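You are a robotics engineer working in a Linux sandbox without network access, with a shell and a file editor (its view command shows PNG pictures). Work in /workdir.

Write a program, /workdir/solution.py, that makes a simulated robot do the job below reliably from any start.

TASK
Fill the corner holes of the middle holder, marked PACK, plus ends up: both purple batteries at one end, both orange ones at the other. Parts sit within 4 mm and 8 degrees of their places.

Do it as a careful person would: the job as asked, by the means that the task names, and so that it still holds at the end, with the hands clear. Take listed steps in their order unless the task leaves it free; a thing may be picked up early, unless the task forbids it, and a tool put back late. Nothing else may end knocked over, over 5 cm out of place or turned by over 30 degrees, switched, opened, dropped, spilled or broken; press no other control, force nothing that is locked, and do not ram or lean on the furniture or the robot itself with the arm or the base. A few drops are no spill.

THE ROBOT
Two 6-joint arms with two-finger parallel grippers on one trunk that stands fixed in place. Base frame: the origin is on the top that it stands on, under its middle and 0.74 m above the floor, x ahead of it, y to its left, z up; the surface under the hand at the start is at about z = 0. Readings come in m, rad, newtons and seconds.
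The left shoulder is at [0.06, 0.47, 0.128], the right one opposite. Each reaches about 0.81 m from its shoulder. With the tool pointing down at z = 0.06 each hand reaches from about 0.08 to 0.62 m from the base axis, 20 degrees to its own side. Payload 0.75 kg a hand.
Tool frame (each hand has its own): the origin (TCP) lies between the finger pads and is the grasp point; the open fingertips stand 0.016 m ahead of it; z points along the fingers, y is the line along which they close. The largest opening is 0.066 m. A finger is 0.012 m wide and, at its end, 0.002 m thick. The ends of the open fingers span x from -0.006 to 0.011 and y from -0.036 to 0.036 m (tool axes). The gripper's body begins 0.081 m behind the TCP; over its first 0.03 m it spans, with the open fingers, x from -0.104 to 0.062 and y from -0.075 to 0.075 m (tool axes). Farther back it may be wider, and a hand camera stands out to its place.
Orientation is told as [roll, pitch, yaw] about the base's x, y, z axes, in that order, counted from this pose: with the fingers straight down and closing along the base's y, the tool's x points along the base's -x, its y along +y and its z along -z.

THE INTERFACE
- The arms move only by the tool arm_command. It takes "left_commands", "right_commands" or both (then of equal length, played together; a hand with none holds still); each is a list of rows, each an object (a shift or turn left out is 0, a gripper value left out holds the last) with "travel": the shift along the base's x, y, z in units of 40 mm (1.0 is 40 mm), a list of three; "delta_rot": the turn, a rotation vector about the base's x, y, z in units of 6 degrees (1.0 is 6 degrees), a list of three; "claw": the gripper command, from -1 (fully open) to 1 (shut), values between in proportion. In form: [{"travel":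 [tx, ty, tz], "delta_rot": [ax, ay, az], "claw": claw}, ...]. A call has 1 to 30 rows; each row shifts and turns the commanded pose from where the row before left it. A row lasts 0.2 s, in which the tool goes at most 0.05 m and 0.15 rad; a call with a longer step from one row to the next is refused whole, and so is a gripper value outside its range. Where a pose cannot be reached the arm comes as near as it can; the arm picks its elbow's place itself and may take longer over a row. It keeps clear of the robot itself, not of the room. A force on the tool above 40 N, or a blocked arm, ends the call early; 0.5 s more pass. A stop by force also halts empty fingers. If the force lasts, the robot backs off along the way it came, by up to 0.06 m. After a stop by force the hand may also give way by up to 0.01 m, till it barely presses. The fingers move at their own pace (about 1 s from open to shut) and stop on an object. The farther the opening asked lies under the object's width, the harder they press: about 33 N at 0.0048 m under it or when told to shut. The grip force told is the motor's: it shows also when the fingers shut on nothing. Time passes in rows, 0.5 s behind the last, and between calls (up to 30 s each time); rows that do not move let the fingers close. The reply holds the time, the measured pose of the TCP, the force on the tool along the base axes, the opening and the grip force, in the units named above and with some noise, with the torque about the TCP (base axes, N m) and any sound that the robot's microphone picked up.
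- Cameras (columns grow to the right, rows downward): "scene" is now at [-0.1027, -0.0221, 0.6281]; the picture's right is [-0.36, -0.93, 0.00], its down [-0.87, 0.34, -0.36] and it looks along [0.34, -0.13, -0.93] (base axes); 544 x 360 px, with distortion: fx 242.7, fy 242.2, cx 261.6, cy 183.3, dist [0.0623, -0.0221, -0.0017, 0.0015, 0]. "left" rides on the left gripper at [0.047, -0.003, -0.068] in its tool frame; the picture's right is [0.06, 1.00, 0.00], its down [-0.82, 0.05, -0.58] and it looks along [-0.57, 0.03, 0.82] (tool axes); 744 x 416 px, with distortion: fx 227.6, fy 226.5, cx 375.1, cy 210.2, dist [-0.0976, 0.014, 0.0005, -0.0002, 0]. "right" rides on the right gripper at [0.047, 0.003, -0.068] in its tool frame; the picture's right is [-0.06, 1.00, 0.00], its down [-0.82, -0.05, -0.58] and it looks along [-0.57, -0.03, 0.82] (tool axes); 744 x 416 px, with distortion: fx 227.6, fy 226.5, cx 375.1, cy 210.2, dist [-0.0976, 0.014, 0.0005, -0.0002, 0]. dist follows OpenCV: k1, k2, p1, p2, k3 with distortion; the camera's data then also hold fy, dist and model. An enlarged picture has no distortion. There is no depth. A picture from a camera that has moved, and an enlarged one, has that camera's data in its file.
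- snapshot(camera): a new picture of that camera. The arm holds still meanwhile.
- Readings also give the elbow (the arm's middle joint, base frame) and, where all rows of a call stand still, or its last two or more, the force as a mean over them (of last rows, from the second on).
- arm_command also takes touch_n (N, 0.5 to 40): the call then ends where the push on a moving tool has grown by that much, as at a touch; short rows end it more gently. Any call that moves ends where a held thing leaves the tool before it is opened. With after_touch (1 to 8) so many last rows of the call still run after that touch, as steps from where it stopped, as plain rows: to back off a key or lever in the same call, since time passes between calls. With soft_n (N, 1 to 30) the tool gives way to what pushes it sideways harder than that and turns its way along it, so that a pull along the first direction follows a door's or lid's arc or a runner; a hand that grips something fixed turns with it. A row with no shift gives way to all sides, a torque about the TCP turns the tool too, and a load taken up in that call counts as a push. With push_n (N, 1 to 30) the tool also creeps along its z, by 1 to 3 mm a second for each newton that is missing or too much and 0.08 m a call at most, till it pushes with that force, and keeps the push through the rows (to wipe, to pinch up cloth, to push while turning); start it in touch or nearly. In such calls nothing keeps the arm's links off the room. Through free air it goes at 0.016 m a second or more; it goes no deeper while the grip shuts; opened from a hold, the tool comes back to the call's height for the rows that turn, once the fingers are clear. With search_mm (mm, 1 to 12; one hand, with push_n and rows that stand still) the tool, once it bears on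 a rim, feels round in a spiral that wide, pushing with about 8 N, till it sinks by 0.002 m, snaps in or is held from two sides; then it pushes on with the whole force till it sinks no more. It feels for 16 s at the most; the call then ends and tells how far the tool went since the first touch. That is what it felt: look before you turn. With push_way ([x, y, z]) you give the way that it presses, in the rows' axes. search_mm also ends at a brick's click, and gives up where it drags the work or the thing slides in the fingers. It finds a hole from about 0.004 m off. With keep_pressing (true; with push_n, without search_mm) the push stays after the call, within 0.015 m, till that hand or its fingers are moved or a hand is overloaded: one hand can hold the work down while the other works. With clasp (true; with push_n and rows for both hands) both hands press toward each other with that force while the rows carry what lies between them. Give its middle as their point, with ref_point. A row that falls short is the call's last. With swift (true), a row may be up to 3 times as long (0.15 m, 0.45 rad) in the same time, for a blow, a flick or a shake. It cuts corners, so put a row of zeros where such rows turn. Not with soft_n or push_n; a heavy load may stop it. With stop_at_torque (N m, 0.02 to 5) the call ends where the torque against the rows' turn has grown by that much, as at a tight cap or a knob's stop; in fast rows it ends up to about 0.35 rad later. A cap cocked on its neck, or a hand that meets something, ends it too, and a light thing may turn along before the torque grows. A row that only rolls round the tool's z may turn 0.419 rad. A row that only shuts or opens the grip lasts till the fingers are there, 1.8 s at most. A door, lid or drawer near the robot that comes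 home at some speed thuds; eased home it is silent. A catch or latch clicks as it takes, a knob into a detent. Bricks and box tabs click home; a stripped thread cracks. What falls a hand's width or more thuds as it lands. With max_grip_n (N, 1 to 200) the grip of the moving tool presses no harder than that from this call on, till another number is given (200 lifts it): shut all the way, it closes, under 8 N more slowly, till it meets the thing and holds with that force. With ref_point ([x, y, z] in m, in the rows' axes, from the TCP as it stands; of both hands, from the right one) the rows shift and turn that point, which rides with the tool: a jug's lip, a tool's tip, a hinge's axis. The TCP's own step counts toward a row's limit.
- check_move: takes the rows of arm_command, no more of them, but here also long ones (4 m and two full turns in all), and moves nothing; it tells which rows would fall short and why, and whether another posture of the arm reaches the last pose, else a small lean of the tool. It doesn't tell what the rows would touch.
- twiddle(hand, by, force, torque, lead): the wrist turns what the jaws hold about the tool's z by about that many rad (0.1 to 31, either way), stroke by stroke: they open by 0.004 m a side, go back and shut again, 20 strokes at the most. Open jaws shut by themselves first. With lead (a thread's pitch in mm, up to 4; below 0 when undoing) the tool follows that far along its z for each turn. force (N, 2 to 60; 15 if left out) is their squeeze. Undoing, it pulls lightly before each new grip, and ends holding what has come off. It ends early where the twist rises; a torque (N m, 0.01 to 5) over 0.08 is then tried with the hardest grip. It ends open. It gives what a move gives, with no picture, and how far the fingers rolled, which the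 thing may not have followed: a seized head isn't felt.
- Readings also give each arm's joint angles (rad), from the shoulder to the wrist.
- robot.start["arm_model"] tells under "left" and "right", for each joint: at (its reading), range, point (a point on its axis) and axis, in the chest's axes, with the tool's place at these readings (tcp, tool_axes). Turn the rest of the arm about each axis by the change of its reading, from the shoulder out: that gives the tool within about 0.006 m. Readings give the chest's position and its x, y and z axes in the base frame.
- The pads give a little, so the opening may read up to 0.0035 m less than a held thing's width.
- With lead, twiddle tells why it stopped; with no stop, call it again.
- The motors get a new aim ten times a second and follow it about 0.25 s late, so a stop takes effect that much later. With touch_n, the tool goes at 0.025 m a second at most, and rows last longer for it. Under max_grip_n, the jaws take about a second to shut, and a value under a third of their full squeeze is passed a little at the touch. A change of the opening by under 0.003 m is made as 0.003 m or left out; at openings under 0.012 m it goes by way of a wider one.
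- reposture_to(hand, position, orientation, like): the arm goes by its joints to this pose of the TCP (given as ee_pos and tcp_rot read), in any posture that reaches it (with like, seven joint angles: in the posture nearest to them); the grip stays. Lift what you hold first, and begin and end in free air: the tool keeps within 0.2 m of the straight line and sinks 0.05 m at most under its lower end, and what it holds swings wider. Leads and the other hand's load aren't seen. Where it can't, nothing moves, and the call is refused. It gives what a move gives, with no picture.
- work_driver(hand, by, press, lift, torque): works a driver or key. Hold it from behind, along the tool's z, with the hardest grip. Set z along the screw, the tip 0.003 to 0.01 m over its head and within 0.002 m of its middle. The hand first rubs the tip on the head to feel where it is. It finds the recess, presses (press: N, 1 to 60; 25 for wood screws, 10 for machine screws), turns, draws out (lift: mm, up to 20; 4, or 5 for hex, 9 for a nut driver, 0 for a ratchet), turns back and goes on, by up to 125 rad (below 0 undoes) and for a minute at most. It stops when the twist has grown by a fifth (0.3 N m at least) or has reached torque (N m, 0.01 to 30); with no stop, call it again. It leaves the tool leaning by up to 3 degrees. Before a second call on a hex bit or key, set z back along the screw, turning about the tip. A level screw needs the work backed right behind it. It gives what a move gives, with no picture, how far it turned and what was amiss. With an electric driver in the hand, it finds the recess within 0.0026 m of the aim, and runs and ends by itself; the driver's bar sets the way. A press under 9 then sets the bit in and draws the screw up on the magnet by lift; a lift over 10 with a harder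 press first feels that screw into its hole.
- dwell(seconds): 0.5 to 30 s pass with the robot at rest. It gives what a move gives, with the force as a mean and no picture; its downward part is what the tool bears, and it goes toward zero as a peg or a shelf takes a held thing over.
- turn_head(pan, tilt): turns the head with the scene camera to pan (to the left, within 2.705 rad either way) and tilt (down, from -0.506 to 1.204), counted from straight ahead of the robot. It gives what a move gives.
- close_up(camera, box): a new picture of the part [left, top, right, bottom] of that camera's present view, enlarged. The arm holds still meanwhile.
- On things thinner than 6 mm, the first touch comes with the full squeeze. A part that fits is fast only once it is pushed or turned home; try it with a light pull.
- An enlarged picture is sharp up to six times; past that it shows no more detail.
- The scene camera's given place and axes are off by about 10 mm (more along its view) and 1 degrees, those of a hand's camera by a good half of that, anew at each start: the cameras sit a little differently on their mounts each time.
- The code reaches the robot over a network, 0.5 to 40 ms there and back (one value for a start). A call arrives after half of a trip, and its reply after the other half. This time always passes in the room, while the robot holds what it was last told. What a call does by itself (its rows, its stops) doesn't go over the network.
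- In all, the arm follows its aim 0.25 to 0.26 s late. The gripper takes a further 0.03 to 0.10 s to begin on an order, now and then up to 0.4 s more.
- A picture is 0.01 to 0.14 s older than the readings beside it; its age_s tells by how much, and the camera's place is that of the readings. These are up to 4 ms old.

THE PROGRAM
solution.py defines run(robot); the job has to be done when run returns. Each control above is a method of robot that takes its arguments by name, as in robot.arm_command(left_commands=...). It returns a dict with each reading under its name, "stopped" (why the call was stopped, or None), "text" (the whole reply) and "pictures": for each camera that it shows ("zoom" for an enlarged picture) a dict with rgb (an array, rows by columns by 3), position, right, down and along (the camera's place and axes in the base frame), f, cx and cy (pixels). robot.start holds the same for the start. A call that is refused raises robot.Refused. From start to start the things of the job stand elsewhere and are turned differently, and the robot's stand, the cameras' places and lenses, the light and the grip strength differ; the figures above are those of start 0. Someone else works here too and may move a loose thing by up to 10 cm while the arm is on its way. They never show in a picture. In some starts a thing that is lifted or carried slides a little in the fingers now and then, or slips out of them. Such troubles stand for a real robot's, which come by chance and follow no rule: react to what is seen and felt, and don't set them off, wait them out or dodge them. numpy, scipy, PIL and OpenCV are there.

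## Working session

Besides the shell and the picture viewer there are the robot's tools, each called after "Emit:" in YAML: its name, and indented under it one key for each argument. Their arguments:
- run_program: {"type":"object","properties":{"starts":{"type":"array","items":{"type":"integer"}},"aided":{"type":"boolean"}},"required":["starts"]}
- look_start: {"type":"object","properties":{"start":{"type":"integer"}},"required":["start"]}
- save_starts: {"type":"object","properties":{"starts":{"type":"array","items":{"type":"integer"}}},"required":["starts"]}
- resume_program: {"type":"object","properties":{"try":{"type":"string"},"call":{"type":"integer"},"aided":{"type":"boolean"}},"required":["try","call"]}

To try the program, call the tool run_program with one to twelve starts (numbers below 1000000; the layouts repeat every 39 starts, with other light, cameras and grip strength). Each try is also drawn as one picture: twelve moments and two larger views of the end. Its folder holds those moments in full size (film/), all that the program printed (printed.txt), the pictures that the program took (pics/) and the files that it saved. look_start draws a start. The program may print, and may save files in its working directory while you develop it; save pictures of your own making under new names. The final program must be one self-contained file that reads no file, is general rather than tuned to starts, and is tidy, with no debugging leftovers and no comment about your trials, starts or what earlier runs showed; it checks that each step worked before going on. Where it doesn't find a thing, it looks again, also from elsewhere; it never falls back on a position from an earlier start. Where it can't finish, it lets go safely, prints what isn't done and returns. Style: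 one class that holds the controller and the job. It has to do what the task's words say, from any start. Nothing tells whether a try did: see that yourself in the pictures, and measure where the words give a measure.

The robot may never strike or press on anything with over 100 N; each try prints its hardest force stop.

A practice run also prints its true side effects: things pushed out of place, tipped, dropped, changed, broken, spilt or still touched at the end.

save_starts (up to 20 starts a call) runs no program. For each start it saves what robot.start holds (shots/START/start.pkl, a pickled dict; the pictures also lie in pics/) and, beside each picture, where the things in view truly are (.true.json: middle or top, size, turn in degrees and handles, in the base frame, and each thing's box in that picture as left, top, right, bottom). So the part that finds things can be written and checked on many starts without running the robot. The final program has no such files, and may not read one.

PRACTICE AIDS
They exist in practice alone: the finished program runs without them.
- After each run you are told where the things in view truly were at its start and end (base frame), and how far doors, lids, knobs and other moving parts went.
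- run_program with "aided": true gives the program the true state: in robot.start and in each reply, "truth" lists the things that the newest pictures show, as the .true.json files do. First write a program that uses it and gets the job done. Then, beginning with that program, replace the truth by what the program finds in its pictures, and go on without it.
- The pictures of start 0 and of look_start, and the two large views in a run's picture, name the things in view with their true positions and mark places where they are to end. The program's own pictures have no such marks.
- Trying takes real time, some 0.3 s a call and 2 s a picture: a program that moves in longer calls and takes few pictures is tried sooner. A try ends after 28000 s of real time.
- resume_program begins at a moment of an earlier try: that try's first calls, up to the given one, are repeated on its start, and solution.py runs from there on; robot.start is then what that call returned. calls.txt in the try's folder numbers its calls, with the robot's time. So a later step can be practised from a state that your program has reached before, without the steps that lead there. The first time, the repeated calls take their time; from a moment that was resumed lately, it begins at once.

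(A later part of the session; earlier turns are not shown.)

View /tmp/m.png

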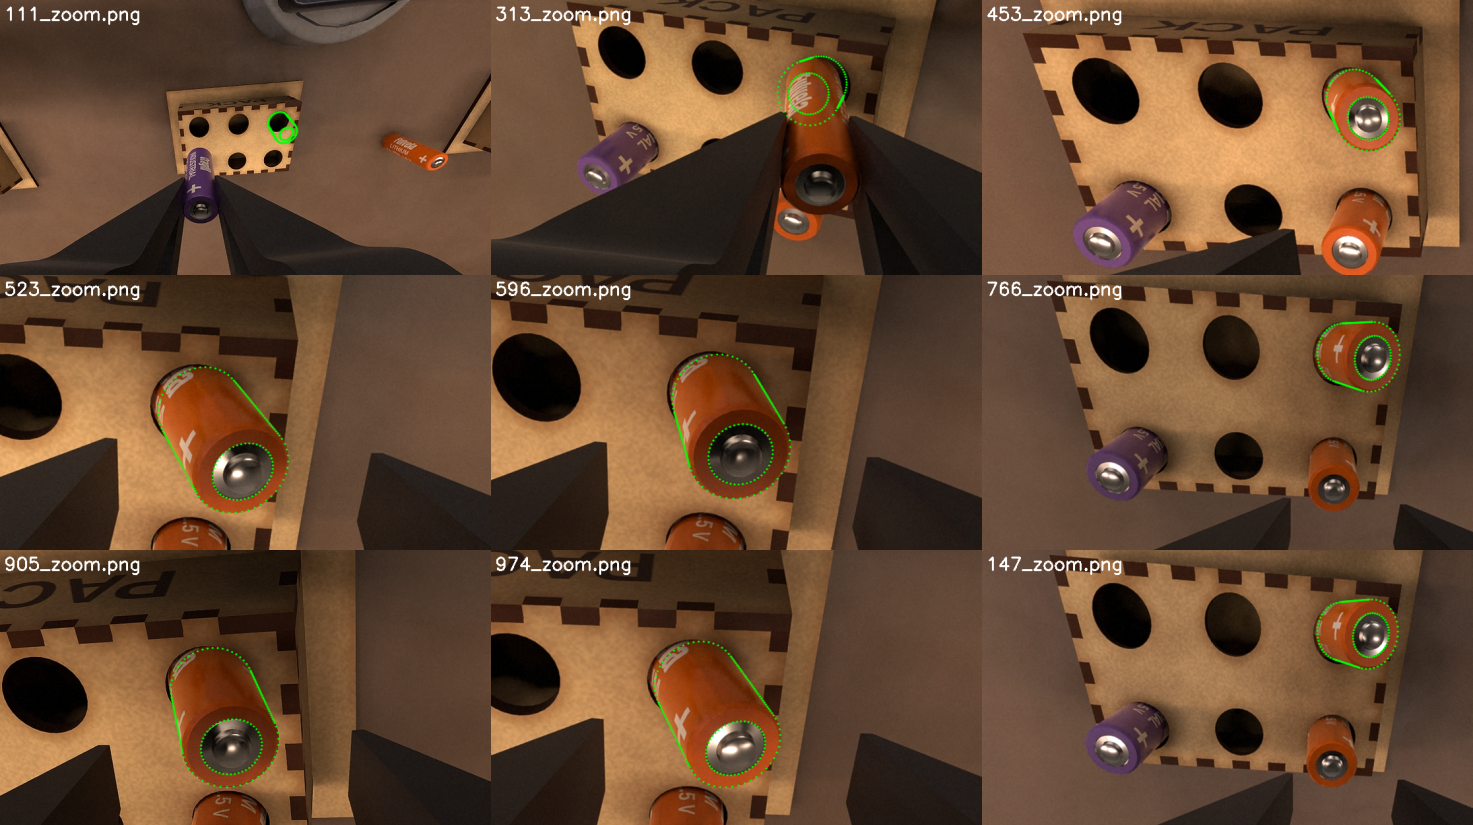

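```bash
cd /workdir && cat build.sh && ls src dev runs | head -80 && wc -l src/*.py
```

```text
#!/bin/bash
cd /workdir
if [ -n "$1" ]; then cat $(ls src/*.py | grep -v 90_) dev/devlog.py "$@" > solution.py; else cat src/*.py > solution.py; fi
python3 -m py_compile solution.py && wc -l solution.py
dev:
askew.py
devlog.py
drop.py
e1.py
e10.py
e2.py
e3.py
e4.py
e5.py
e6.py
e7.py
e8.py
e9.py
ed.py
geo1.py
geo2.py
giveup.py
job.py
kin.py
lg.sh
off.py
resume.py
rig.py
scan.py
seatset.py
t1.py
t10.py
t2.py
t3.py
t4.py
t5.py
t6.py
t7.py
t8.py
t9.py
x1.py
x_touch.py
xlib.py

runs:
002_start1
004_start0
005_start1
006_start2
007_start3
007_start7
008_start39
009_start1
010_start11
011_start1
012_start33
013_start1
014_start0
014_start10
014_start13
014_start15
014_start19
014_start22
014_start25
014_start30
014_start36
014_start5
014_start6
014_start8
015_start1
016_start1
016_start2
017_start0
017_start10
017_start5
017_start6
018_start0
018_start10
018_start13
018_start19
018_start25
018_start6
019_start11
019_start19
   80 src/10_base.py
  556 src/20_vision.py
  112 src/25_arm.py
  306 src/30_control.py
  626 src/40_job.py
    4 src/90_run.py
 1684 total
```

```bash
cd /workdir && cat src/40_job.py
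```

```text
    # ------------------------------------------------------------ knowing where things are

    def survey(self):
        """Move the arms aside and find the holders and batteries with the head camera."""
        for hand in self.hands:
            self.park(hand)
        self.note(self.robot.turn_head(pan=0.0, tilt=1.204))
        width, height = np.array(self.lenses["scene"]["rgb"].shape[1::-1]) // 3
        tiles = [self.picture("scene", [int(v) for v in (left, top, left + width, top + height)])
                 for top in (height // 2, height // 2 + height - 2) for left in (2, width, 2 * width - 2)]
        plan = plan_view(tiles, np.array([-0.1, -0.58]), np.array([0.55, 0.58]), 0.0009)
        self.balance("scene", plan)
        self.holders = seek_holders(plan, np.array([0.2, 0.0]), np.array([0.28, 0.5]))[:3]
        self.name_pack()
        self.batteries = find_batteries(plan, self.holders, self.seated())
        places = clutter(plan)
        for holder in self.holders:
            places = places[np.linalg.norm(places - holder.xy, axis=1) > 0.1]
        for battery in self.batteries:
            places = places[np.linalg.norm(places - middle_of(battery)[:2], axis=1) > 0.05]
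        self.clutter = places[(places[:, 0] > 0.2) & (abs(places[:, 1]) < 0.52)]
        self.look_around()
        if not self.pack:
            raise RuntimeError("did not find the three holders")
        self.wanted = self.wanted or self.share_out_ends()

    def sees_all(self):
        colours = [battery.colour for battery in self.batteries + self.seated()]
        return self.pack and all(colours.count(colour) >= 2 for colour in COLOURS)

    def look_around(self):
        """Search with the hand cameras, from the far side, for what the head does not see."""
        for x, y, yaw in ((0.2, 0.06, 2.6), (0.2, 0.28, 2.6), (0.06, 0.2, 1.0), (0.3, 0.2, 0.0)):
            for hand in self.hands:
                if not self.sees_all() and self.hover(hand, [x, y * hand.side, 0.22], -yaw * hand.side):
                    self.set_grip(hand, self.OPEN)
                    place = self.pose(hand)[0] * [1, 1, 0]
                    self.notice(hand, self.look(hand, place, 0.25), place, 0.2)
                    self.name_pack()
                    self.park(hand)

    def notice(self, hand, view, place, reach):
        """Take over the things that a hand camera shows round a place; returns the batteries."""
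        for guess in seek_holders(view, place, reach):
            if self.pack:
                guess.yaw = self.pack.yaw + wrap(guess.yaw - self.pack.yaw, np.pi)
            holder = fit_holder(view, guess, (0.07, 0.01), 0.004, self.covers(hand, guess))
            if holder.score < 0.72:
                continue
            known = min(self.holders, key=lambda old: np.linalg.norm(old.xy - holder.xy), default=None)
            if known and np.linalg.norm(known.xy - holder.xy) < 0.12:
                known.xy, known.yaw = holder.xy, known.yaw + wrap(holder.yaw - known.yaw, np.pi)
            else:
                self.holders.append(holder)
        seen = [battery for battery in find_batteries(view, self.holders, self.seated())
                if np.linalg.norm((middle_of(battery) - place)[:2]) < reach]
        for battery in seen:
            self.forget(battery, 0.055)
        self.batteries += seen
        return seen

    def forget(self, battery, within):
        """Strike the known battery nearest to this one from the list."""
        known = nearest(self.batteries, battery, within)
        self.batteries = [other for other in self.batteries if other is not known]

    def name_pack(self):
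        """PACK is the holder between the other two; later, the one that stands nearest to where it stood."""
        if self.pack:
            pack = min(self.holders, key=lambda one: np.linalg.norm(one.xy - self.pack.xy), default=self.pack)
            pack = pack if np.linalg.norm(pack.xy - self.pack.xy) < 0.14 else self.pack
            pack.yaw, self.pack = self.pack.yaw + wrap(pack.yaw - self.pack.yaw, np.pi), pack
            self.holders = [pack] + [one for one in self.holders if one is not pack]
        elif len(self.holders) >= 3:
            three = self.holders[:3]
            self.pack = min(three, key=lambda one: sum(np.linalg.norm(one.xy - other.xy) for other in three))

    def share_out_ends(self):
        """The colour for each corner hole: each colour gets the end of PACK nearer to its batteries."""
        side = sum(base_to_holder(self.pack, battery.foot)[0] * (1 if battery.colour == COLOURS[0] else -1)
                   for battery in self.batteries)
        return {hole: COLOURS[int((HOLES[hole, 0] > 0) != (side > 0))] for hole in CORNERS}

    def seat_of(self, hole):
        """The battery that belongs in a corner hole, as it stands there."""
        return in_hole(self.wanted[hole], self.pack, hole)

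    def foot_in(self, hole):
        return self.seat_of(hole).foot

    def square_yaw(self):
        """The yaw at which the fingers close along PACK and the camera looks away from the trunk."""
        return wrap(self.pack.yaw - np.pi / 2, np.pi)

    def seated(self):
        return [self.seat_of(hole) for hole in self.filled]

    def next_hole(self, colour, taken=()):
        """The free hole of this colour that lies farthest from the trunk."""
        free = [hole for hole in CORNERS if self.wanted[hole] == colour and hole not in self.filled.union(taken)]
        return max(free, key=lambda hole: self.foot_in(hole)[0], default=None)

    def tries_at(self, place):
        return sum(np.linalg.norm((place - earlier)[:2]) < 0.03 for earlier in self.tried)

    def next_battery(self):
        """The loose battery to take next: one on PACK first, one that gave trouble last."""
        def rank(battery):
            middle = middle_of(battery)
            on_pack = np.all(abs(base_to_holder(self.pack, middle)[:2]) < TOP_HALF + 0.004)
            return self.tries_at(middle) - 3 * on_pack + (battery.score < 0.5) + 0.5 * (not is_upright(battery))

        needed = [battery for battery in self.batteries if self.next_hole(battery.colour) is not None]
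        return min(needed, key=rank, default=None)

    def reaches_pack(self, hand):
        return all(self.stretch(hand, self.foot_in(hole)) < 0.575 for hole in CORNERS)

    def may_fetch(self, hand, place):
        """Whether a place is within a hand's reach, and not round the far side of the mast."""
        return 0.09 < self.stretch(hand, place) < 0.64 and (place[0] > 0.08 or place[1] * hand.side > 0)

    def free_spots(self, hand, reach):
        """Bare spots within this reach, the best first: roomy, near, and open to a hand that reaches PACK."""
        taken = np.vstack([self.clutter] + [middle_of(battery)[:2] for battery in self.batteries]
                          + [holder_to_base(holder, HOLES * 1.8)[:, :2] for holder in self.holders])
        spots = [spot for spot in np.mgrid[0.18:0.41:0.025, -0.4:0.41:0.025].reshape(2, -1).T
                 if 0.28 < self.stretch(hand, spot) < reach]
        placers = [one for one in self.hands if self.reaches_pack(one)]

        def merit(spot):
            room = np.linalg.norm(taken - spot, axis=1).min()
            handy = any(self.stretch(one, spot) < 0.555 for one in placers)
            return min(room, 0.15) + 0.08 * handy - 0.1 * np.linalg.norm(spot - self.pose(hand)[0][:2])

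        return sorted(spots, key=merit, reverse=True)[:30]

    # ------------------------------------------------------------ taking a battery

    def sight(self, hand, battery, margin=0.013, either_way=False):
        """Measure a resting battery with the hand camera."""
        view = self.look(hand, ends_of(battery), margin)
        found = fit_battery(view, battery, (0.04, 0.006), 0.004, self.holders)
        if found.score < 0.65 or either_way:
            sought = seek_battery(view, battery, margin, self.holders, either_way)
            found = sought if sought.score > found.score + 0.05 else found
        if found.score < 0.45:
            raise RuntimeError(f"lost sight of the {battery.colour} battery")
        return self.adopt(hand, found)

    def inspect(self, hand, battery):
        """Hover over where the head saw a battery and find out how it and its neighbours rest."""
        self.set_grip(hand, self.OPEN)
        hand.lean, hand.offset = hand.usual
        place = middle_of(battery) * [1, 1, 0]
        clear_of_mast = place * max(1.0, 0.1 / np.linalg.norm(place))
        if not self.hover(hand, clear_of_mast + self.HOVER * UP, 0.0):
            raise RuntimeError(f"found no way to the {battery.colour} battery")
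        view = self.look(hand, place + TOP * UP, 0.085)
        battery = nearest(self.notice(hand, view, place, 0.11), battery, 0.11)
        if not battery:
            raise RuntimeError("the battery is no longer where the head saw it")
        guesses = look_alikes(view, battery) if is_upright(battery) else [battery]
        found = max((fit_battery(view, guess, (0.07, 0.01), 0.004, self.holders) for guess in guesses),
                    key=lambda fit: fit.score + 0.3 * is_borne(fit, self.holders)
                    - ((hand.offset[2] + fit.raised) / 0.025) ** 2)
        if found.score < 0.4:
            raise RuntimeError(f"cannot make out how the {battery.colour} battery rests")
        if not found.hidden:  # in a hole it may lean, and then does not tell the camera's lean
            found = self.adopt(hand, found)
            self.notice(hand, found.view, place, 0.11)
        self.forget(found, 0.02)
        return found

    def grip_pose(self, battery, grip):
        """The tool's pose for a grip; its yaw counts from the way a lying battery's minus end points."""
        if is_upright(battery):
            axes = tool_axes(grip.yaw, grip.tilt)
            return battery.foot + self.GRIP_HEIGHT * battery.axis - PADS_AHEAD * axes[:, 2], axes
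        axes = tool_axes(bearing(-battery.axis) + grip.yaw, grip.tilt)
        tips = middle_of(battery) + grip.along * battery.axis + (0.005 * np.sin(grip.tilt) - RADIUS + 0.002) * UP
        return tips - TIP_AHEAD * axes[:, 2], axes

    def approach(self, hand, battery, grips):
        """Go over the battery for the grip that leaves most room; returns that grip, or None."""
        def merit(grip):
            place, axes = self.grip_pose(battery, grip)
            room = min(self.room((place + rise * UP, axes), grip.opening + 0.002) for rise in (0.0, 0.015, 0.03))
            turned = np.linalg.norm(rotvec_of(axes @ FINGERS_DOWN.T))
            awkward = 0.001 * turned + 0.018 * abs(grip.tilt) + 0.3 * grip.width
            return min(room, 0.02) - awkward if room > 0.001 else -1.0

        for value, grip in sorted(((merit(grip), grip) for grip in grips), key=lambda entry: -entry[0]):
            place, axes = self.grip_pose(battery, grip)
            if value > -1.0 and self.travel(hand, (place + 0.045 * UP, axes), [(place, axes)]):
                return grip
        return None

    def grasp(self, hand, battery, grip, lift=0.012):
        """Come down round the battery under the camera's eye, shut the fingers on it and lift it."""
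        self.set_grip(hand, grip.opening)
        for rise, within in ((0.027, 0.003), (0.0, 0.0022)):
            for _ in range(4):
                place, axes = self.grip_pose(battery, grip)
                self.move(hand, place + rise * UP, axes, 0.008)
                battery = self.sight(hand, battery)
                miss = self.grip_pose(battery, grip)[0] + rise * UP - self.pose(hand)[0]
                if abs(miss).max() < within:
                    break
            if abs(miss).max() > 0.005:
                raise RuntimeError(f"could not bring the fingers round the {battery.colour} battery")
        place, axes = self.pose(hand)
        self.set_grip(hand, 0.0)
        if not -0.005 < self.opening(hand) - grip.width < 0.003:
            raise RuntimeError(f"the fingers did not shut squarely on the {battery.colour} battery")
        middle, axis = (middle_of(battery) - place) @ axes * [1, 0, 1], battery.axis @ axes
        axis = unit(axis * [1, 0, 1]) if grip.width < LENGTH else axis
        hand.held = new_battery(battery.colour, middle - LENGTH / 2 * axis, axis)
        self.steer(hand, lift * (self.carried(hand).axis if battery.hidden else UP), step=0.004)

    def track_held(self, hand, view, hidden=0.0, trust=0.1):
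        """Measure the battery in the fingers anew; the old place stands unless a new one fits better."""
        view = self.from_tool(hand, view)
        unmoved, found = (fit_held(view, hand.held, reach, hidden) for reach in (0.0004, 0.002))
        if found.score < 0.65:
            fits = [fit_held(view, shifted_in_pads(hand.held, slid, swung), 0.003, hidden)
                    for slid in np.arange(-0.02, 0.013, 0.004) for swung in np.radians([0, -8, 8, -17, 17])]
            found = fit_held(view, max([found] + fits, key=lambda fit: fit.score), 0.001, hidden)
        if found.score > max(0.45, unmoved.score + trust):
            hand.held = found
        return max(found.score, unmoved.score) > 0.45

    def check_held(self, hand):
        return self.track_held(hand, self.look(hand, ends_of(self.carried(hand)), 0.022), trust=-1.0)

    @staticmethod
    def holds_well(hand):
        """Whether the battery points straight out of the fingers, and far enough to go into a hole."""
        return hand.held.axis[2] < -0.97 and 0.038 < hand.held.foot[2] < 0.058

    def let_go(self, hand, opening):
        self.set_grip(hand, opening)
        hand.held = None
        self.rise(hand, 0.04, 0.006)

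    def laying_poses(self, hand, standing):
        """Poses that put the held battery on the table, those with most room now and for the next grip first.

        A slanting hand needs a way at right angles to its arm, so a lying battery is laid along that.
        """
        straight = hand.held.axis[2] < -0.9
        options = []
        for spot, angle in product(self.free_spots(hand, 0.54 if straight else 0.43), (90, -90, 60, -60, 120, -120)):
            yaw = bearing(spot - hand.shoulder) + np.radians(angle) * hand.side
            axes = tool_axes(yaw if standing else yaw - bearing(FINGERS_DOWN @ hand.held.axis))
            axis = UP if standing else heading(yaw)
            axes = turn(swing(axes @ hand.held.axis, axis)) @ axes
            middle = np.r_[spot, LENGTH / 2 if standing else RADIUS]
            pose = middle - axes @ middle_of(hand.held), axes
            rooms = [self.room(pose, self.opening(hand) + 0.02)] * 2
            if not standing:
                ways = (new_battery(hand.held.colour, middle - LENGTH / 2 * way, way) for way in (axis, -axis))
                rooms = [min(rooms[0], self.room(self.grip_pose(way, self.SLANTING), self.STRADDLE)) for way in ways]
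            if rooms[0] > 0.002:
                options.append((np.minimum(rooms, 0.02) @ [2.0, 1.0], pose))
        return [pose for _, pose in sorted(options, key=lambda option: -round(option[0], 2))]
< truncated lines 267-335 >
...elf.wanted[hole], pack, hole)) for hole in self.filled]

    def pack_fits(self, hand, view, reach):
        """Fits of PACK: first where it was, then anywhere within reach, at last from other camera heights."""
        yield fit_holder(view, self.pack, (0.05, 0.01), 0.003, self.covers(hand, self.pack))
        yield fit_holder(view, self.pack, (0.07, 0.01), 0.007, self.covers(hand, self.pack))
        for raised in (0.0, 0.012, -0.012):
            seen_from = moved(view, shift=raised * UP)
            for guess in seek_holders(seen_from, self.pack.xy, reach, 0.25, 0.012):
                guess.yaw = self.pack.yaw + wrap(guess.yaw - self.pack.yaw, np.pi)
                yield fit_holder(seen_from, guess, (0.07, 0.01), 0.005, self.covers(hand, guess))

    def measure_pack(self, hand, view, reach):
        """Fit PACK in a hand camera's view, and take over what the fit tells."""
        found = SimpleNamespace(score=0.0)
        for fit in self.pack_fits(hand, view, reach):
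            found = fit if fit.score > found.score else found
            if found.score > 0.75:
                break
        if found.score < 0.5:
            raise RuntimeError("lost sight of PACK")
        found = self.adopt(hand, found)
        self.pack.xy, self.pack.yaw = found.xy, found.yaw

    def occupants(self, hand, view):
        """The colour that stands in each corner hole of PACK, or None; holes that are hidden are left out."""
        shown = {}
        for hole in CORNERS:
            points = ring(self.foot_in(hole) + SHOULDER * UP, UP, 0.0055)
            points = points[in_sight(view, points, self.hand_covers(hand))]
            if len(points) > 20:
                shown[hole] = next((colour for colour in COLOURS if share_of(view, colour, points) > 0.25), None)
        return shown

    def look_over_pack(self, hand):
        """Measure PACK from beyond it, where the fingers do not hide it, or else from higher up."""
        yaw = self.square_yaw()
        for beyond, height, margin in ((0.035, self.HOVER, 0.1), (0.05, self.HOVER + 0.04, 0.17)):
            if self.hover(hand, np.r_[self.pack.xy, height] + beyond * heading(yaw), yaw):
                view = self.look(hand, np.r_[self.pack.xy, TOP], margin)
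                if self.attempt(self.measure_pack, hand, view, 0.11):
                    hand.usual = hand.lean, hand.offset
                    return self.placed(hand, view)
        raise RuntimeError("did not get a view of PACK")

    def view_pack(self, hand):
        """What the corners of PACK hold. It looks alike from both ends, so they also tell which end is which."""
        shown = self.occupants(hand, self.look_over_pack(hand))
        turned = {len(HOLES) - 1 - hole: colour for hole, colour in shown.items()}
        as_is, as_turned = (sum(one.get(hole) == self.wanted[hole] for hole in self.filled) for one in (shown, turned))
        if as_turned > as_is:
            self.pack.yaw, shown = self.pack.yaw + np.pi, turned
        self.filled = {hole for hole in self.filled if shown.get(hole, self.wanted[hole]) == self.wanted[hole]}
        return shown

    def watch(self, hand, hole):
        """Where the held battery's foot is from the middle of a hole's rim, and the battery's axis."""
        points = np.vstack([holder_to_base(self.pack, HOLES), ends_of(self.carried(hand))])
        view = self.look(hand, points, 0.014)
        self.measure_pack(hand, view, 0.03)
        if not self.track_held(hand, view, max(TOP - self.carried(hand).foot[2], 0.0)):
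            raise RuntimeError("cannot make out the battery in the fingers")
        battery = self.carried(hand)
        return battery.foot - holder_to_base(self.pack, HOLES[hole]), battery.axis

    def carry_over(self, hand, hole):
        """Bring the held battery over its hole, with the fingers closing along the holder."""
        for _ in range(3):
            rim = holder_to_base(self.pack, HOLES[hole])
            for yaw in self.square_yaw() + np.radians([0, 25, -25, 180, 155, 205, 50, -50]):
                axes = turn(swing(tool_axes(yaw) @ hand.held.axis, UP)) @ tool_axes(yaw)
                high, low = (rim + rise * UP - axes @ hand.held.foot for rise in (0.049, FLOOR - TOP))
                if (gap_to_trunk(low + BODY_POINTS @ axes.T) > 0.005
                        and self.travel(hand, (high, axes), [(low, axes)])):
                    break
            else:
                raise RuntimeError("found no way to PACK")
            self.measure_pack(hand, self.look(hand, np.r_[self.pack.xy, TOP], 0.1), 0.11)
            if np.linalg.norm(holder_to_base(self.pack, HOLES[hole]) - rim) < 0.03:
                return
        raise RuntimeError("PACK does not stay in its place")

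    def line_up(self, hand, hole, frame):
        """Hold the battery leaning, with its low edge just over the hole."""
        leaning = turn(self.LEAN * frame[1]) @ UP
        goal, within = np.array([-0.0015, 0.0, 0.0055]), np.array([0.001, 0.0007, 0.0025])
        battery = self.carried(hand)
        foot, axis = battery.foot - holder_to_base(self.pack, HOLES[hole]), battery.axis
        if foot[2] > 0.03:
            self.steer(hand, np.r_[-foot[:2], 0.0], step=0.01)
            self.steer(hand, (goal + 0.008 * UP) @ frame - foot * UP, swing(axis, leaning), 0.008)
        for tries in range(12):
            foot, axis = self.watch(hand, hole)
            if not self.holds_well(hand):
                raise RuntimeError("the battery has shifted too far in the fingers")
            miss, spin = goal - frame @ foot, swing(axis, leaning)
            crooked = np.linalg.norm(spin) > 0.05
            if crooked or abs(miss[2]) > within[2] or abs(miss).max() > 0.005:
                self.steer(hand, miss @ frame, spin * crooked, 0.003)
            elif np.any(abs(miss) > within * (1 + 0.08 * tries)):
                self.nudge(hand, (miss * (abs(miss) > 0.7 * within)) @ frame)
            else:
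                return foot
        raise RuntimeError("could not hold the battery still over its hole")

    def thread(self, hand, hole):
        """Dip the leaning battery's low edge into the hole and twist it to and fro; True once it slips in."""
        toward = unit(np.r_[hand.shoulder - self.foot_in(hole)[:2], 0.0])
        frame = np.array([toward, np.cross(UP, toward), UP])
        self.steer(hand, (-0.002 - self.line_up(hand, hole, frame)[2]) * UP)
        for tries in range(9):
            ahead, aside, height = frame @ self.watch(hand, hole)[0]
            if height < -0.0035:
                return True
            if not -0.006 < ahead < 0.0018 or abs(aside) > 0.003:
                return False
            if tries % 2:
                self.steer(hand, -0.002 * UP)
            else:
                shift = [max(-0.0005 - ahead, 0.0), -aside * (abs(aside) > 0.0006), 0.0]
                self.nudge(hand, shift @ frame, self.TWIST)
        return False

    def seat(self, hand, hole):
        """Right the threaded battery and lower it; True once it has been let go at the bottom."""
        battery = self.carried(hand)
        aside = (holder_to_base(self.pack, HOLES[hole]) - battery.foot) * [1, 1, 0]
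        self.steer(hand, aside - 0.008 * UP, swing(battery.axis, UP))
        depth = -self.watch(hand, hole)[0][2]
        if depth < 0.007:
            self.nudge(hand, np.zeros(3), self.TWIST)
            depth = -self.watch(hand, hole)[0][2]
        for _ in range(3):
            left = min(TOP - FLOOR - 0.002, hand.held.foot[2] - TIP_AHEAD - 0.005) - depth
            if depth < 0.007 or left < 0.0025:
                break
            self.steer(hand, -min(left, 0.012) * UP, step=0.003)
            depth = -self.watch(hand, hole)[0][2]
        if depth > 0.014:
            self.let_go(hand, self.LOOSE)
        return depth > 0.014

    def measure_seated(self, hand, hole):
        """The battery that is down in a corner hole with its plus end up, measured against PACK, or None."""
        view = self.look(hand, np.vstack([holder_to_base(self.pack, HOLES), ends_of(self.seat_of(hole))]), 0.016)
        self.measure_pack(hand, view, 0.03)
        seat = self.seat_of(hole)
        found = fit_seated(self.placed(hand, view), seat)
        in_place = abs(middle_of(found) - middle_of(seat)).max() < 0.003
        return found if found.score > 0.4 and in_place and shows_plus(found) else None

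    def straighten(self, hand, hole, battery):
        """Raise a battery that leans in its hole a little, and seat it anew."""
        yaws = self.square_yaw() + np.radians([0, 25, -25, 50, -50])
        grip = self.approach(hand, battery, [new_grip(self.STRADDLE, yaw) for yaw in yaws])
        if not grip:
            raise RuntimeError(f"there is no room to straighten the {battery.colour} battery")
        self.grasp(hand, self.sight(hand, battery, 0.025), grip)
        self.watch(hand, hole)
        if not self.seat(hand, hole):
            raise RuntimeError(f"the {battery.colour} battery came out of its hole")

    def confirm(self, hand, hole):
        """Count a hole as filled once its battery is seen to stand straight in it."""
        self.filled.discard(hole)
        battery = self.measure_seated(hand, hole)
        for _ in range(2):
            if battery and is_askew(battery):
                self.straighten(hand, hole, battery)
                battery = self.measure_seated(hand, hole)
        if not battery or is_askew(battery):
            raise RuntimeError(f"the {self.wanted[hole]} battery does not sit well in its hole")
        self.filled.add(hole)

    def insert(self, hand):
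        shown = self.view_pack(hand)
        hole = self.next_hole(hand.held.colour, [hole for hole, colour in shown.items() if colour])
        if hole is None:
            raise RuntimeError(f"no hole is empty for the {hand.held.colour} battery")
        self.doubted.discard(hole)
        self.carry_over(hand, hole)
        for _ in range(4):
            if self.thread(hand, hole) and self.seat(hand, hole):
                return self.confirm(hand, hole)
            self.rise(hand, TOP + 0.015 - self.carried(hand).foot[2], 0.003)
        raise RuntimeError("the battery did not find its hole")

    # ------------------------------------------------------------ the job

    def bring(self, battery):
        """Take one battery a step further: into its hole if it stands, else onto its foot.

        One that is in its hole but has not passed the check is by turns checked anew and taken out.
        """
        start, seat = middle_of(battery), self.foot_in(self.next_hole(battery.colour))
        hands = sorted((hand for hand in self.hands if self.may_fetch(hand, start)),
                       key=lambda hand: max(self.stretch(hand, start), self.stretch(hand, seat)))
        if not hands:
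            raise RuntimeError(f"the {battery.colour} battery is out of reach")
        hand = hands[self.tries_at(start) // 2 % len(hands)]
        self.tried.append(start)
        battery = self.inspect(hand, battery)
        for hole in CORNERS:
            if is_upright(battery) and battery.foot[2] < TOP / 2 and nearest([battery], self.seat_of(hole), 0.012):
                self.doubted ^= {hole}
                if hole in self.doubted:
                    return self.confirm(hand, hole)
        if not is_upright(battery):
            return self.stand_up(hand, battery)
        self.take(hand, battery)
        if self.stretch(hand, seat) < 0.575 and self.holds_well(hand):
            self.insert(hand)
        else:
            self.set_down(hand)

    def draw_up(self, hand):
        """After a setback: free the fingers of what they are not meant to hold, and lift them clear."""
        if self.opening(hand) < RADIUS:
            hand.held = None
        if self.pose(hand)[0][2] < 0.1:
            if not hand.held and RADIUS < self.opening(hand) < self.LOOSE - 0.004:
                self.set_grip(hand, self.LOOSE)
            self.rise(hand, 0.045, 0.005)

    def empty_hand(self, hand):
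        """The last resort for a held battery: lower it to a bare spot of the table, however it points."""
        if not any(self.hover(hand, np.r_[spot, 0.1], 0.0) for spot in self.free_spots(hand, 0.5)):
            raise RuntimeError(f"found no place to let go of the {hand.held.colour} battery")
        self.lower_to_touch(hand, 0.1)
        self.let_go(hand, self.OPEN)

    def final_check(self):
        """See all four batteries stand straight in their holes, and take the hand away."""
        hand = min(self.hands, key=lambda one: self.stretch(one, self.pack.xy))
        self.set_grip(hand, self.OPEN)
        self.view_pack(hand)
        if len(self.filled) < len(CORNERS):
            raise RuntimeError("a battery is no longer in its hole")
        for hole in CORNERS:
            battery = self.measure_seated(hand, hole)
            if battery and is_askew(battery):
                return self.confirm(hand, hole)
        self.park(hand)
        self.done = True

    def one_round(self):
        """Look at the table and deal with one battery, or check the finished job."""
        for hand in self.hands:
            if hand.held:
                self.set_down(hand)
            if not hand.calibrated:
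                self.calibrate(hand)
                self.park(hand)
        self.survey()
        battery = self.next_battery()
        if battery:
            self.bring(battery)
        elif len(self.filled) == len(CORNERS):
            self.final_check()
        else:
            raise RuntimeError("found no battery for the holes that are still empty")

    def attempt(self, step, *arguments):
        """Try a step and tell what went wrong, if anything; True if it worked."""
        try:
            step(*arguments)
        except (RuntimeError, ValueError, cv2.error, self.robot.Refused) as trouble:
            print("Setback:", trouble)
            return False
        return True

    def give_up(self):
        """Leave the hands empty and out of the way, and tell what is missing."""
        for hand in self.hands:
            if hand.held:
                self.attempt(self.empty_hand, hand)
            self.attempt(self.park, hand)
        seated = [battery.colour for battery in self.seated()]
        missing = " and ".join(f"{2 - seated.count(one)} {one}" for one in COLOURS if seated.count(one) < 2)
        print(f"Not done: PACK still lacks {missing}." if missing else "Not done: the last check of PACK.")

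    def work(self):
        for hand in self.hands:
            self.attempt(self.park, hand)
        for _ in range(self.ROUNDS):
            if not self.attempt(self.one_round):
                for hand in self.hands:
                    self.attempt(self.draw_up, hand)
            if self.done:
                print("Done: all four corner holes of PACK hold their batteries, plus ends up.")
                return
        self.give_up()
```

```bash
cd /workdir && cat dev/askew.py; echo ------; cat dev/drop.py; echo -----; cat /tmp/c2b.py; echo ----; cat dev/lg.sh; echo
```

```text
# dev harness: leaves seated batteries leaning, to practise righting them
class AskewDev(Dev):
    ROUNDS=16
    def __init__(s,robot):
        super().__init__(robot); s.rng=np.random.default_rng(int(robot.start['pictures']['scene']['rgb'].sum())+SEED)
        s.todo=set(CORNERS); s.mode=None; s.hole=None
    def seat(s,h,hole):
        s.hole=hole
        try: return super().seat(h,hole)
        finally: s.hole=None
    def let_go(s,h,opening):
        if s.hole in s.todo:
            s.todo.discard(s.hole); way=s.rng.uniform(0,2*np.pi); ang=np.radians(s.rng.uniform(9,14))
            s.mode=str(s.rng.choice(MODES)); log('ASKEW',s.hole,round(np.degrees(way)),round(np.degrees(ang)),s.mode); s.stats.append('['+s.mode+']')
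            axis=np.cos(ang)*UP+np.sin(ang)*heading(way); b=s.carried(h); depth=TOP-b.foot[2]
            s.steer(h,-depth*(axis-b.axis)*[1,1,0]+0.0*UP,swing(b.axis,axis)); s.steer(h,-0.003*UP)
        super().let_go(h,opening)
    def confirm(s,h,hole):
        mode,s.mode=s.mode,None
        if mode=='pull': s.doubted.add(hole)
        if mode in('round','pull'): raise RuntimeError('harness')
        if mode=='final': return s.filled.add(hole)
        return super().confirm(h,hole)
SEED=2; MODES=['now','round','final']
def run(robot):
    s=AskewDev(robot); s.work(); print(''.join(s.stats),s.notes,'Fmax',s.fmax)
------
# dev harness: makes the held battery fall at chosen moments, to practise the recovery
class Dropper:
    def __init__(s,robot): s.r=robot; s.armed=None; s.start=robot.start; s.Refused=robot.Refused
    def __getattr__(s,k): return getattr(s.r,k)
    def arm_command(s,**k):
        key=[q for q in k if q.endswith('_commands')][0]; rows=k[key]
        if s.armed is not None and 'travel' in rows[0]:
            at=int(s.armed*(len(rows)-1)); s.armed=None
            rows=[dict(r) for r in rows]; rows[at]['claw']=0.3
            head=rows[:at+4]+[{}]*max(0,at+4-len(rows)); tail=[{'claw':1.0}]+rows[at+4:]+[{'claw':1.0}]
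            rows=head+tail
            for i in range(0,len(rows),30): r=s.r.arm_command(**{key:rows[i:i+30]})
            return r
        return s.r.arm_command(**k)
class DropDev(Dev):
    ROUNDS=20
    def __init__(s,robot):
        super().__init__(robot); s.rng=np.random.default_rng(int(robot.start['pictures']['scene']['rgb'].sum())+SEED)
        s.plan_={int(k):str(s.rng.choice(STAGES)) for k in s.rng.choice(4,DROPS,replace=False)}; log('PLAN',s.plan_); print(s.plan_)
    def maybe(s,stage,at):
        if s.plan_.get(len(s.filled))==stage: s.plan_.pop(len(s.filled)); s.robot.armed=at; log('DROP',stage); s.stats.append('['+stage+']')
    def steer(s,h,shift,spin=(0.,0.,0.),step=0.002):
        if step==0.004: s.maybe('lift',1.0)
        return super().steer(h,shift,spin,step)
    def nudge(s,h,shift,twist=0.0):
        if twist: s.maybe('twist',s.rng.uniform(0,1))
        return super().nudge(h,shift,twist)
    def seat(s,h,hole): s.maybe('seat',s.rng.uniform(0,.6)); return super().seat(h,hole)
    def view_pack(s,h):
        if h.held: s.maybe('way',s.rng.uniform(.1,1))
        return super().view_pack(h)
    def carry_over(s,h,hole): s.maybe('over',s.rng.uniform(.5,1)); return super().carry_over(h,hole)
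    def line_up(s,h,hole,f): s.maybe('line',1.0); return super().line_up(h,hole,f)
    def survey(s):
        if len(s.tried)==1 and not s.notes and FORCE_UNWIND: s.unwind(s.hands[0],np.array([.33,.45,.22])); s.unwind(s.hands[1],np.array([.33,-.45,.22]))
        try: super().survey()
        finally:
            tr=s.reading.get('truth') or []
            log('   TRUE',[(t['name'][:3],mm(t['centre']).tolist(),t['yaw'],t['tilt']) for t in tr if 'batt' in t['name'] or 'pack' in t['name']])
FORCE_UNWIND=False; SEED=5; DROPS=3; STAGES=['twist','twist','twist','seat','line','over','way']
def run(robot):
    s=DropDev(Dropper(robot)); s.work(); print(''.join(s.stats),s.notes,'Fmax',s.fmax)
-----
exec(open('/workdir/dev/off.py').read())
import os,time
SG=[float(a) for a in sys.argv[1:3]]
rows=[];ims=[]
t=time.time()
for f in sorted(glob.glob('/tmp/seated/*.pkl')):
    for name,last,h in pickle.load(open(f,'rb')):
        v=h.view; v.rgb=v.rgb.astype(np.float32)
        for hole in CORNERS:
            for col in COLOURS:
                seat=in_hole(col,h,hole); top=ring(seat.foot+SHOULDER*UP,UP,.0055)
                if share_of(v,col,top)>.25 and in_picture(v,pixels(v,top),8).all():
                    b=fit_seated(v,seat); lean=np.degrees(np.arccos(b.axis[2]))
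                    leaning='27340' in name and col=='orange'
                    rows.append((leaning,last,lean,b.score,shows_plus(b),*(middle_of(b)-middle_of(seat))*1e3))
                    if not last and b.score>.3 and (leaning or lean>3.2 or b.score<.5):
                        print(name[14:],hole,col,last,f'lean {lean:.1f} score {b.score:.2f} pack {h.score:.2f}',shows_plus(b))
                        im=draw(v,np.vstack([bout(b),cap_outline(b.foot,b.axis)])); c=np.int32(pixels(v,top).mean(0)); 
                        im=cv2.getRectSubPix(im,(240,240),(float(c[0]),float(c[1]))); ims.append(label(im,f'{lean:.1f} {b.score:.2f}'))
rows=np.array(rows,float); print(len(rows),(time.time()-t)/len(rows))
for last in (0,1):
    r=rows[(rows[:,0]==0)&(rows[:,1]==last)]
    print(last,len(r),'lean pct',np.percentile(r[:,2],[50,90,99,100]),'score',np.percentile(r[:,3],[0,1,10,50]),'mean',r[:,5:].mean(0),'sd',r[:,5:].std(0))
grid(ims[:30],6,1.0)
----
#!/bin/bash
# short log: dev/lg.sh RUNDIR
grep -v '^    [a-z]' runs/$1/log.txt | grep -v "^  pack\|thread True\|^  confirm\|== t" | sed -E "s/\['[po][SL].*$//; s/\['attempt', //; s/TRUE .*\((.{5}, \[[^]]*\], [-0-9.]*, 90)\).*/TRUE \1/; s/TRUE \[.*//; s/  +/ /g" | grep -v '^ *$' | cut -c1-170
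```

```bash
cd /workdir && sed -n 262,340p src/40_job.py; cat src/90_run.py src/10_base.py
```

```text
                ways = (new_battery(hand.held.colour, middle - LENGTH / 2 * way, way) for way in (axis, -axis))
                rooms = [min(rooms[0], self.room(self.grip_pose(way, self.SLANTING), self.STRADDLE)) for way in ways]
            if rooms[0] > 0.002:
                options.append((np.minimum(rooms, 0.02) @ [2.0, 1.0], pose))
        return [pose for _, pose in sorted(options, key=lambda option: -round(option[0], 2))]

    def set_down(self, hand):
        """Put the held battery on a free spot: standing if the grip allows that, else lying."""
        standing = hand.held.axis[2] < -0.45
        if not any(self.travel(hand, (place + 0.018 * UP, axes), [(place, axes)])
                   for place, axes in self.laying_poses(hand, standing)[:40]):
            self.park(hand)
            raise RuntimeError("found no way to a free spot")
        if standing and self.check_held(hand):
            self.steer(hand, np.zeros(3), swing(self.carried(hand).axis, UP))
        self.lower_to_touch(hand, 0.05)
        self.let_go(hand, min(self.opening(hand) + 0.02, self.OPEN))

    def face_plus_end(self, hand, battery):
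        """Slant the hand behind a lying battery's plus end; returns the battery and whether that could be done."""
        minus_seen = False
        for _ in range(2):
            if self.approach(hand, battery, [self.SLANTING]):
                battery = self.sight(hand, battery, 0.04, either_way=True)
                minus_seen = end_face(battery.view, battery, "minus")[1] > 0
                if not minus_seen:
                    return battery, shows_plus(battery)
            elif minus_seen:
                break
            else:
                battery = turned_on_table(battery, np.pi)
        return battery, False

    def stand_up(self, hand, battery):
        """Stand a lying battery on its minus end; where there is no room for that, lay it in the open."""
        battery, faced = self.face_plus_end(hand, battery)
        grip = self.SLANTING
        if not faced:
            across = [new_grip(self.LOOSE, yaw, along=along) for yaw in (0.0, np.pi) for along in (0.0, -0.014, 0.014)]
            by_ends = [new_grip(self.OPEN, yaw, tilt, width=LENGTH)
                       for yaw in np.radians([-90, 90]) for tilt in np.radians([0, 28])]
            grip = self.approach(hand, battery, across + by_ends)
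            if not grip:
                raise RuntimeError(f"there is no room for the fingers round the {battery.colour} battery")
            battery = self.sight(hand, battery, 0.035)
        self.grasp(hand, battery, grip)
        self.set_down(hand)

    def take(self, hand, battery):
        """Take a standing battery by its plus end."""
        tilts = np.radians([0] if battery.hidden else [0, -25, 25])
        grip = self.approach(hand, battery, [new_grip(self.STRADDLE, yaw, tilt) for tilt in tilts
                                             for yaw in np.radians(range(0, 360, 15))])
        if not grip:
            raise RuntimeError(f"there is no room for the hand round the {battery.colour} battery")
        battery = self.sight(hand, battery, 0.025)
        if not shows_plus(battery):
            raise RuntimeError(f"the {battery.colour} battery does not show its plus end")
        self.grasp(hand, battery, grip, battery.hidden + 0.012)
        if not self.check_held(hand):
            raise RuntimeError("cannot make out the battery in the fingers")

    # ------------------------------------------------------------ filling a hole

    def hand_covers(self, hand):
        """The fingers and what they hold, as bodies that hide things from the hand's camera."""
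        place, axes = self.pose(hand)
        fingers = finger_points(self.opening(hand))
        return ([place + fingers[side * fingers[:, 1] > 0] @ axes.T for side in (-1, 1)]
                + ([body_of(self.carried(hand))] if hand.held else []))

    def covers(self, hand, pack):
        """The bodies that may hide parts of PACK from a hand's camera, if PACK stands so."""
        return self.hand_covers(hand) + [body_of(in_hole(self.wanted[hole], pack, hole)) for hole in self.filled]

    def pack_fits(self, hand, view, reach):
        """Fits of PACK: first where it was, then anywhere within reach, at last from other camera heights."""
        yield fit_holder(view, self.pack, (0.05, 0.01), 0.003, self.covers(hand, self.pack))
        yield fit_holder(view, self.pack, (0.07, 0.01), 0.007, self.covers(hand, self.pack))


def run(robot):
    BatteryPacker(robot).work()
"""Stand two purple and two orange AA batteries in the corner holes of the PACK holder.

The head camera finds the things. The hand cameras, calibrated on the fingertips, measure the
battery and the holder against the fingers, because the motors' readings are too coarse for
holes with half a millimetre of play. Lengths are in metres, angles in radians.
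"""
from itertools import product
from types import SimpleNamespace

import cv2
import numpy as np
from scipy.ndimage import map_coordinates
from scipy.spatial.transform import Rotation

UP = np.array([0.0, 0.0, 1.0])
FINGERS_DOWN = np.diag([-1.0, 1.0, -1.0])

# An AA battery, measured from its minus end.
COLOURS = ("purple", "orange")
RADIUS = 0.0071
LENGTH = 0.0505
BODY = (0.0005, 0.0479)
SHOULDER = 0.04865
CAP_RADIUS = {"plus": 0.00447, "minus": 0.0062}

# A holder: x runs along its length, the origin lies on the table under its middle.
TOP = 0.030
FLOOR = 0.003
TOP_HALF = np.array([0.045, 0.0275])
HOLE_RADIUS = 0.0076
HOLES = np.array([[x, y, TOP] for x in (-0.03, 0.0, 0.03) for y in (-0.015, 0.015)])
CORNERS = (0, 1, 4, 5)
MOST_LEAN = np.radians(5)

TIP_AHEAD = 0.016
PADS_AHEAD = 0.010
TABLE_RGB = np.array([110.0, 80.0, 60.0], np.float32)


# ---------------------------------------------------------------- geometry

def unit(v):
    return v / np.linalg.norm(v, axis=-1, keepdims=True)


def turn(rotvec):
    return cv2.Rodrigues(np.asarray(rotvec, float))[0]


def rotvec_of(matrix):
    return Rotation.from_matrix(matrix).as_rotvec()


def swing(a, b):
    """The shortest rotation vector that takes direction a to direction b."""
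    cross = np.cross(a, b)
    size = np.linalg.norm(cross)
    return cross / max(size, 1e-12) * np.arctan2(size, np.dot(a, b))


def wrap(angle, period=2 * np.pi):
    return (angle + period / 2) % period - period / 2


def heading(angle):
    return np.array([np.cos(angle), np.sin(angle), 0.0])


def bearing(way):
    return np.arctan2(way[1], way[0])


def holder_to_base(holder, points):
    return np.asarray(points) @ turn(holder.yaw * UP).T + np.r_[holder.xy, 0.0]


def base_to_holder(holder, points):
    return (np.asarray(points) - np.r_[holder.xy, 0.0]) @ turn(holder.yaw * UP)
```

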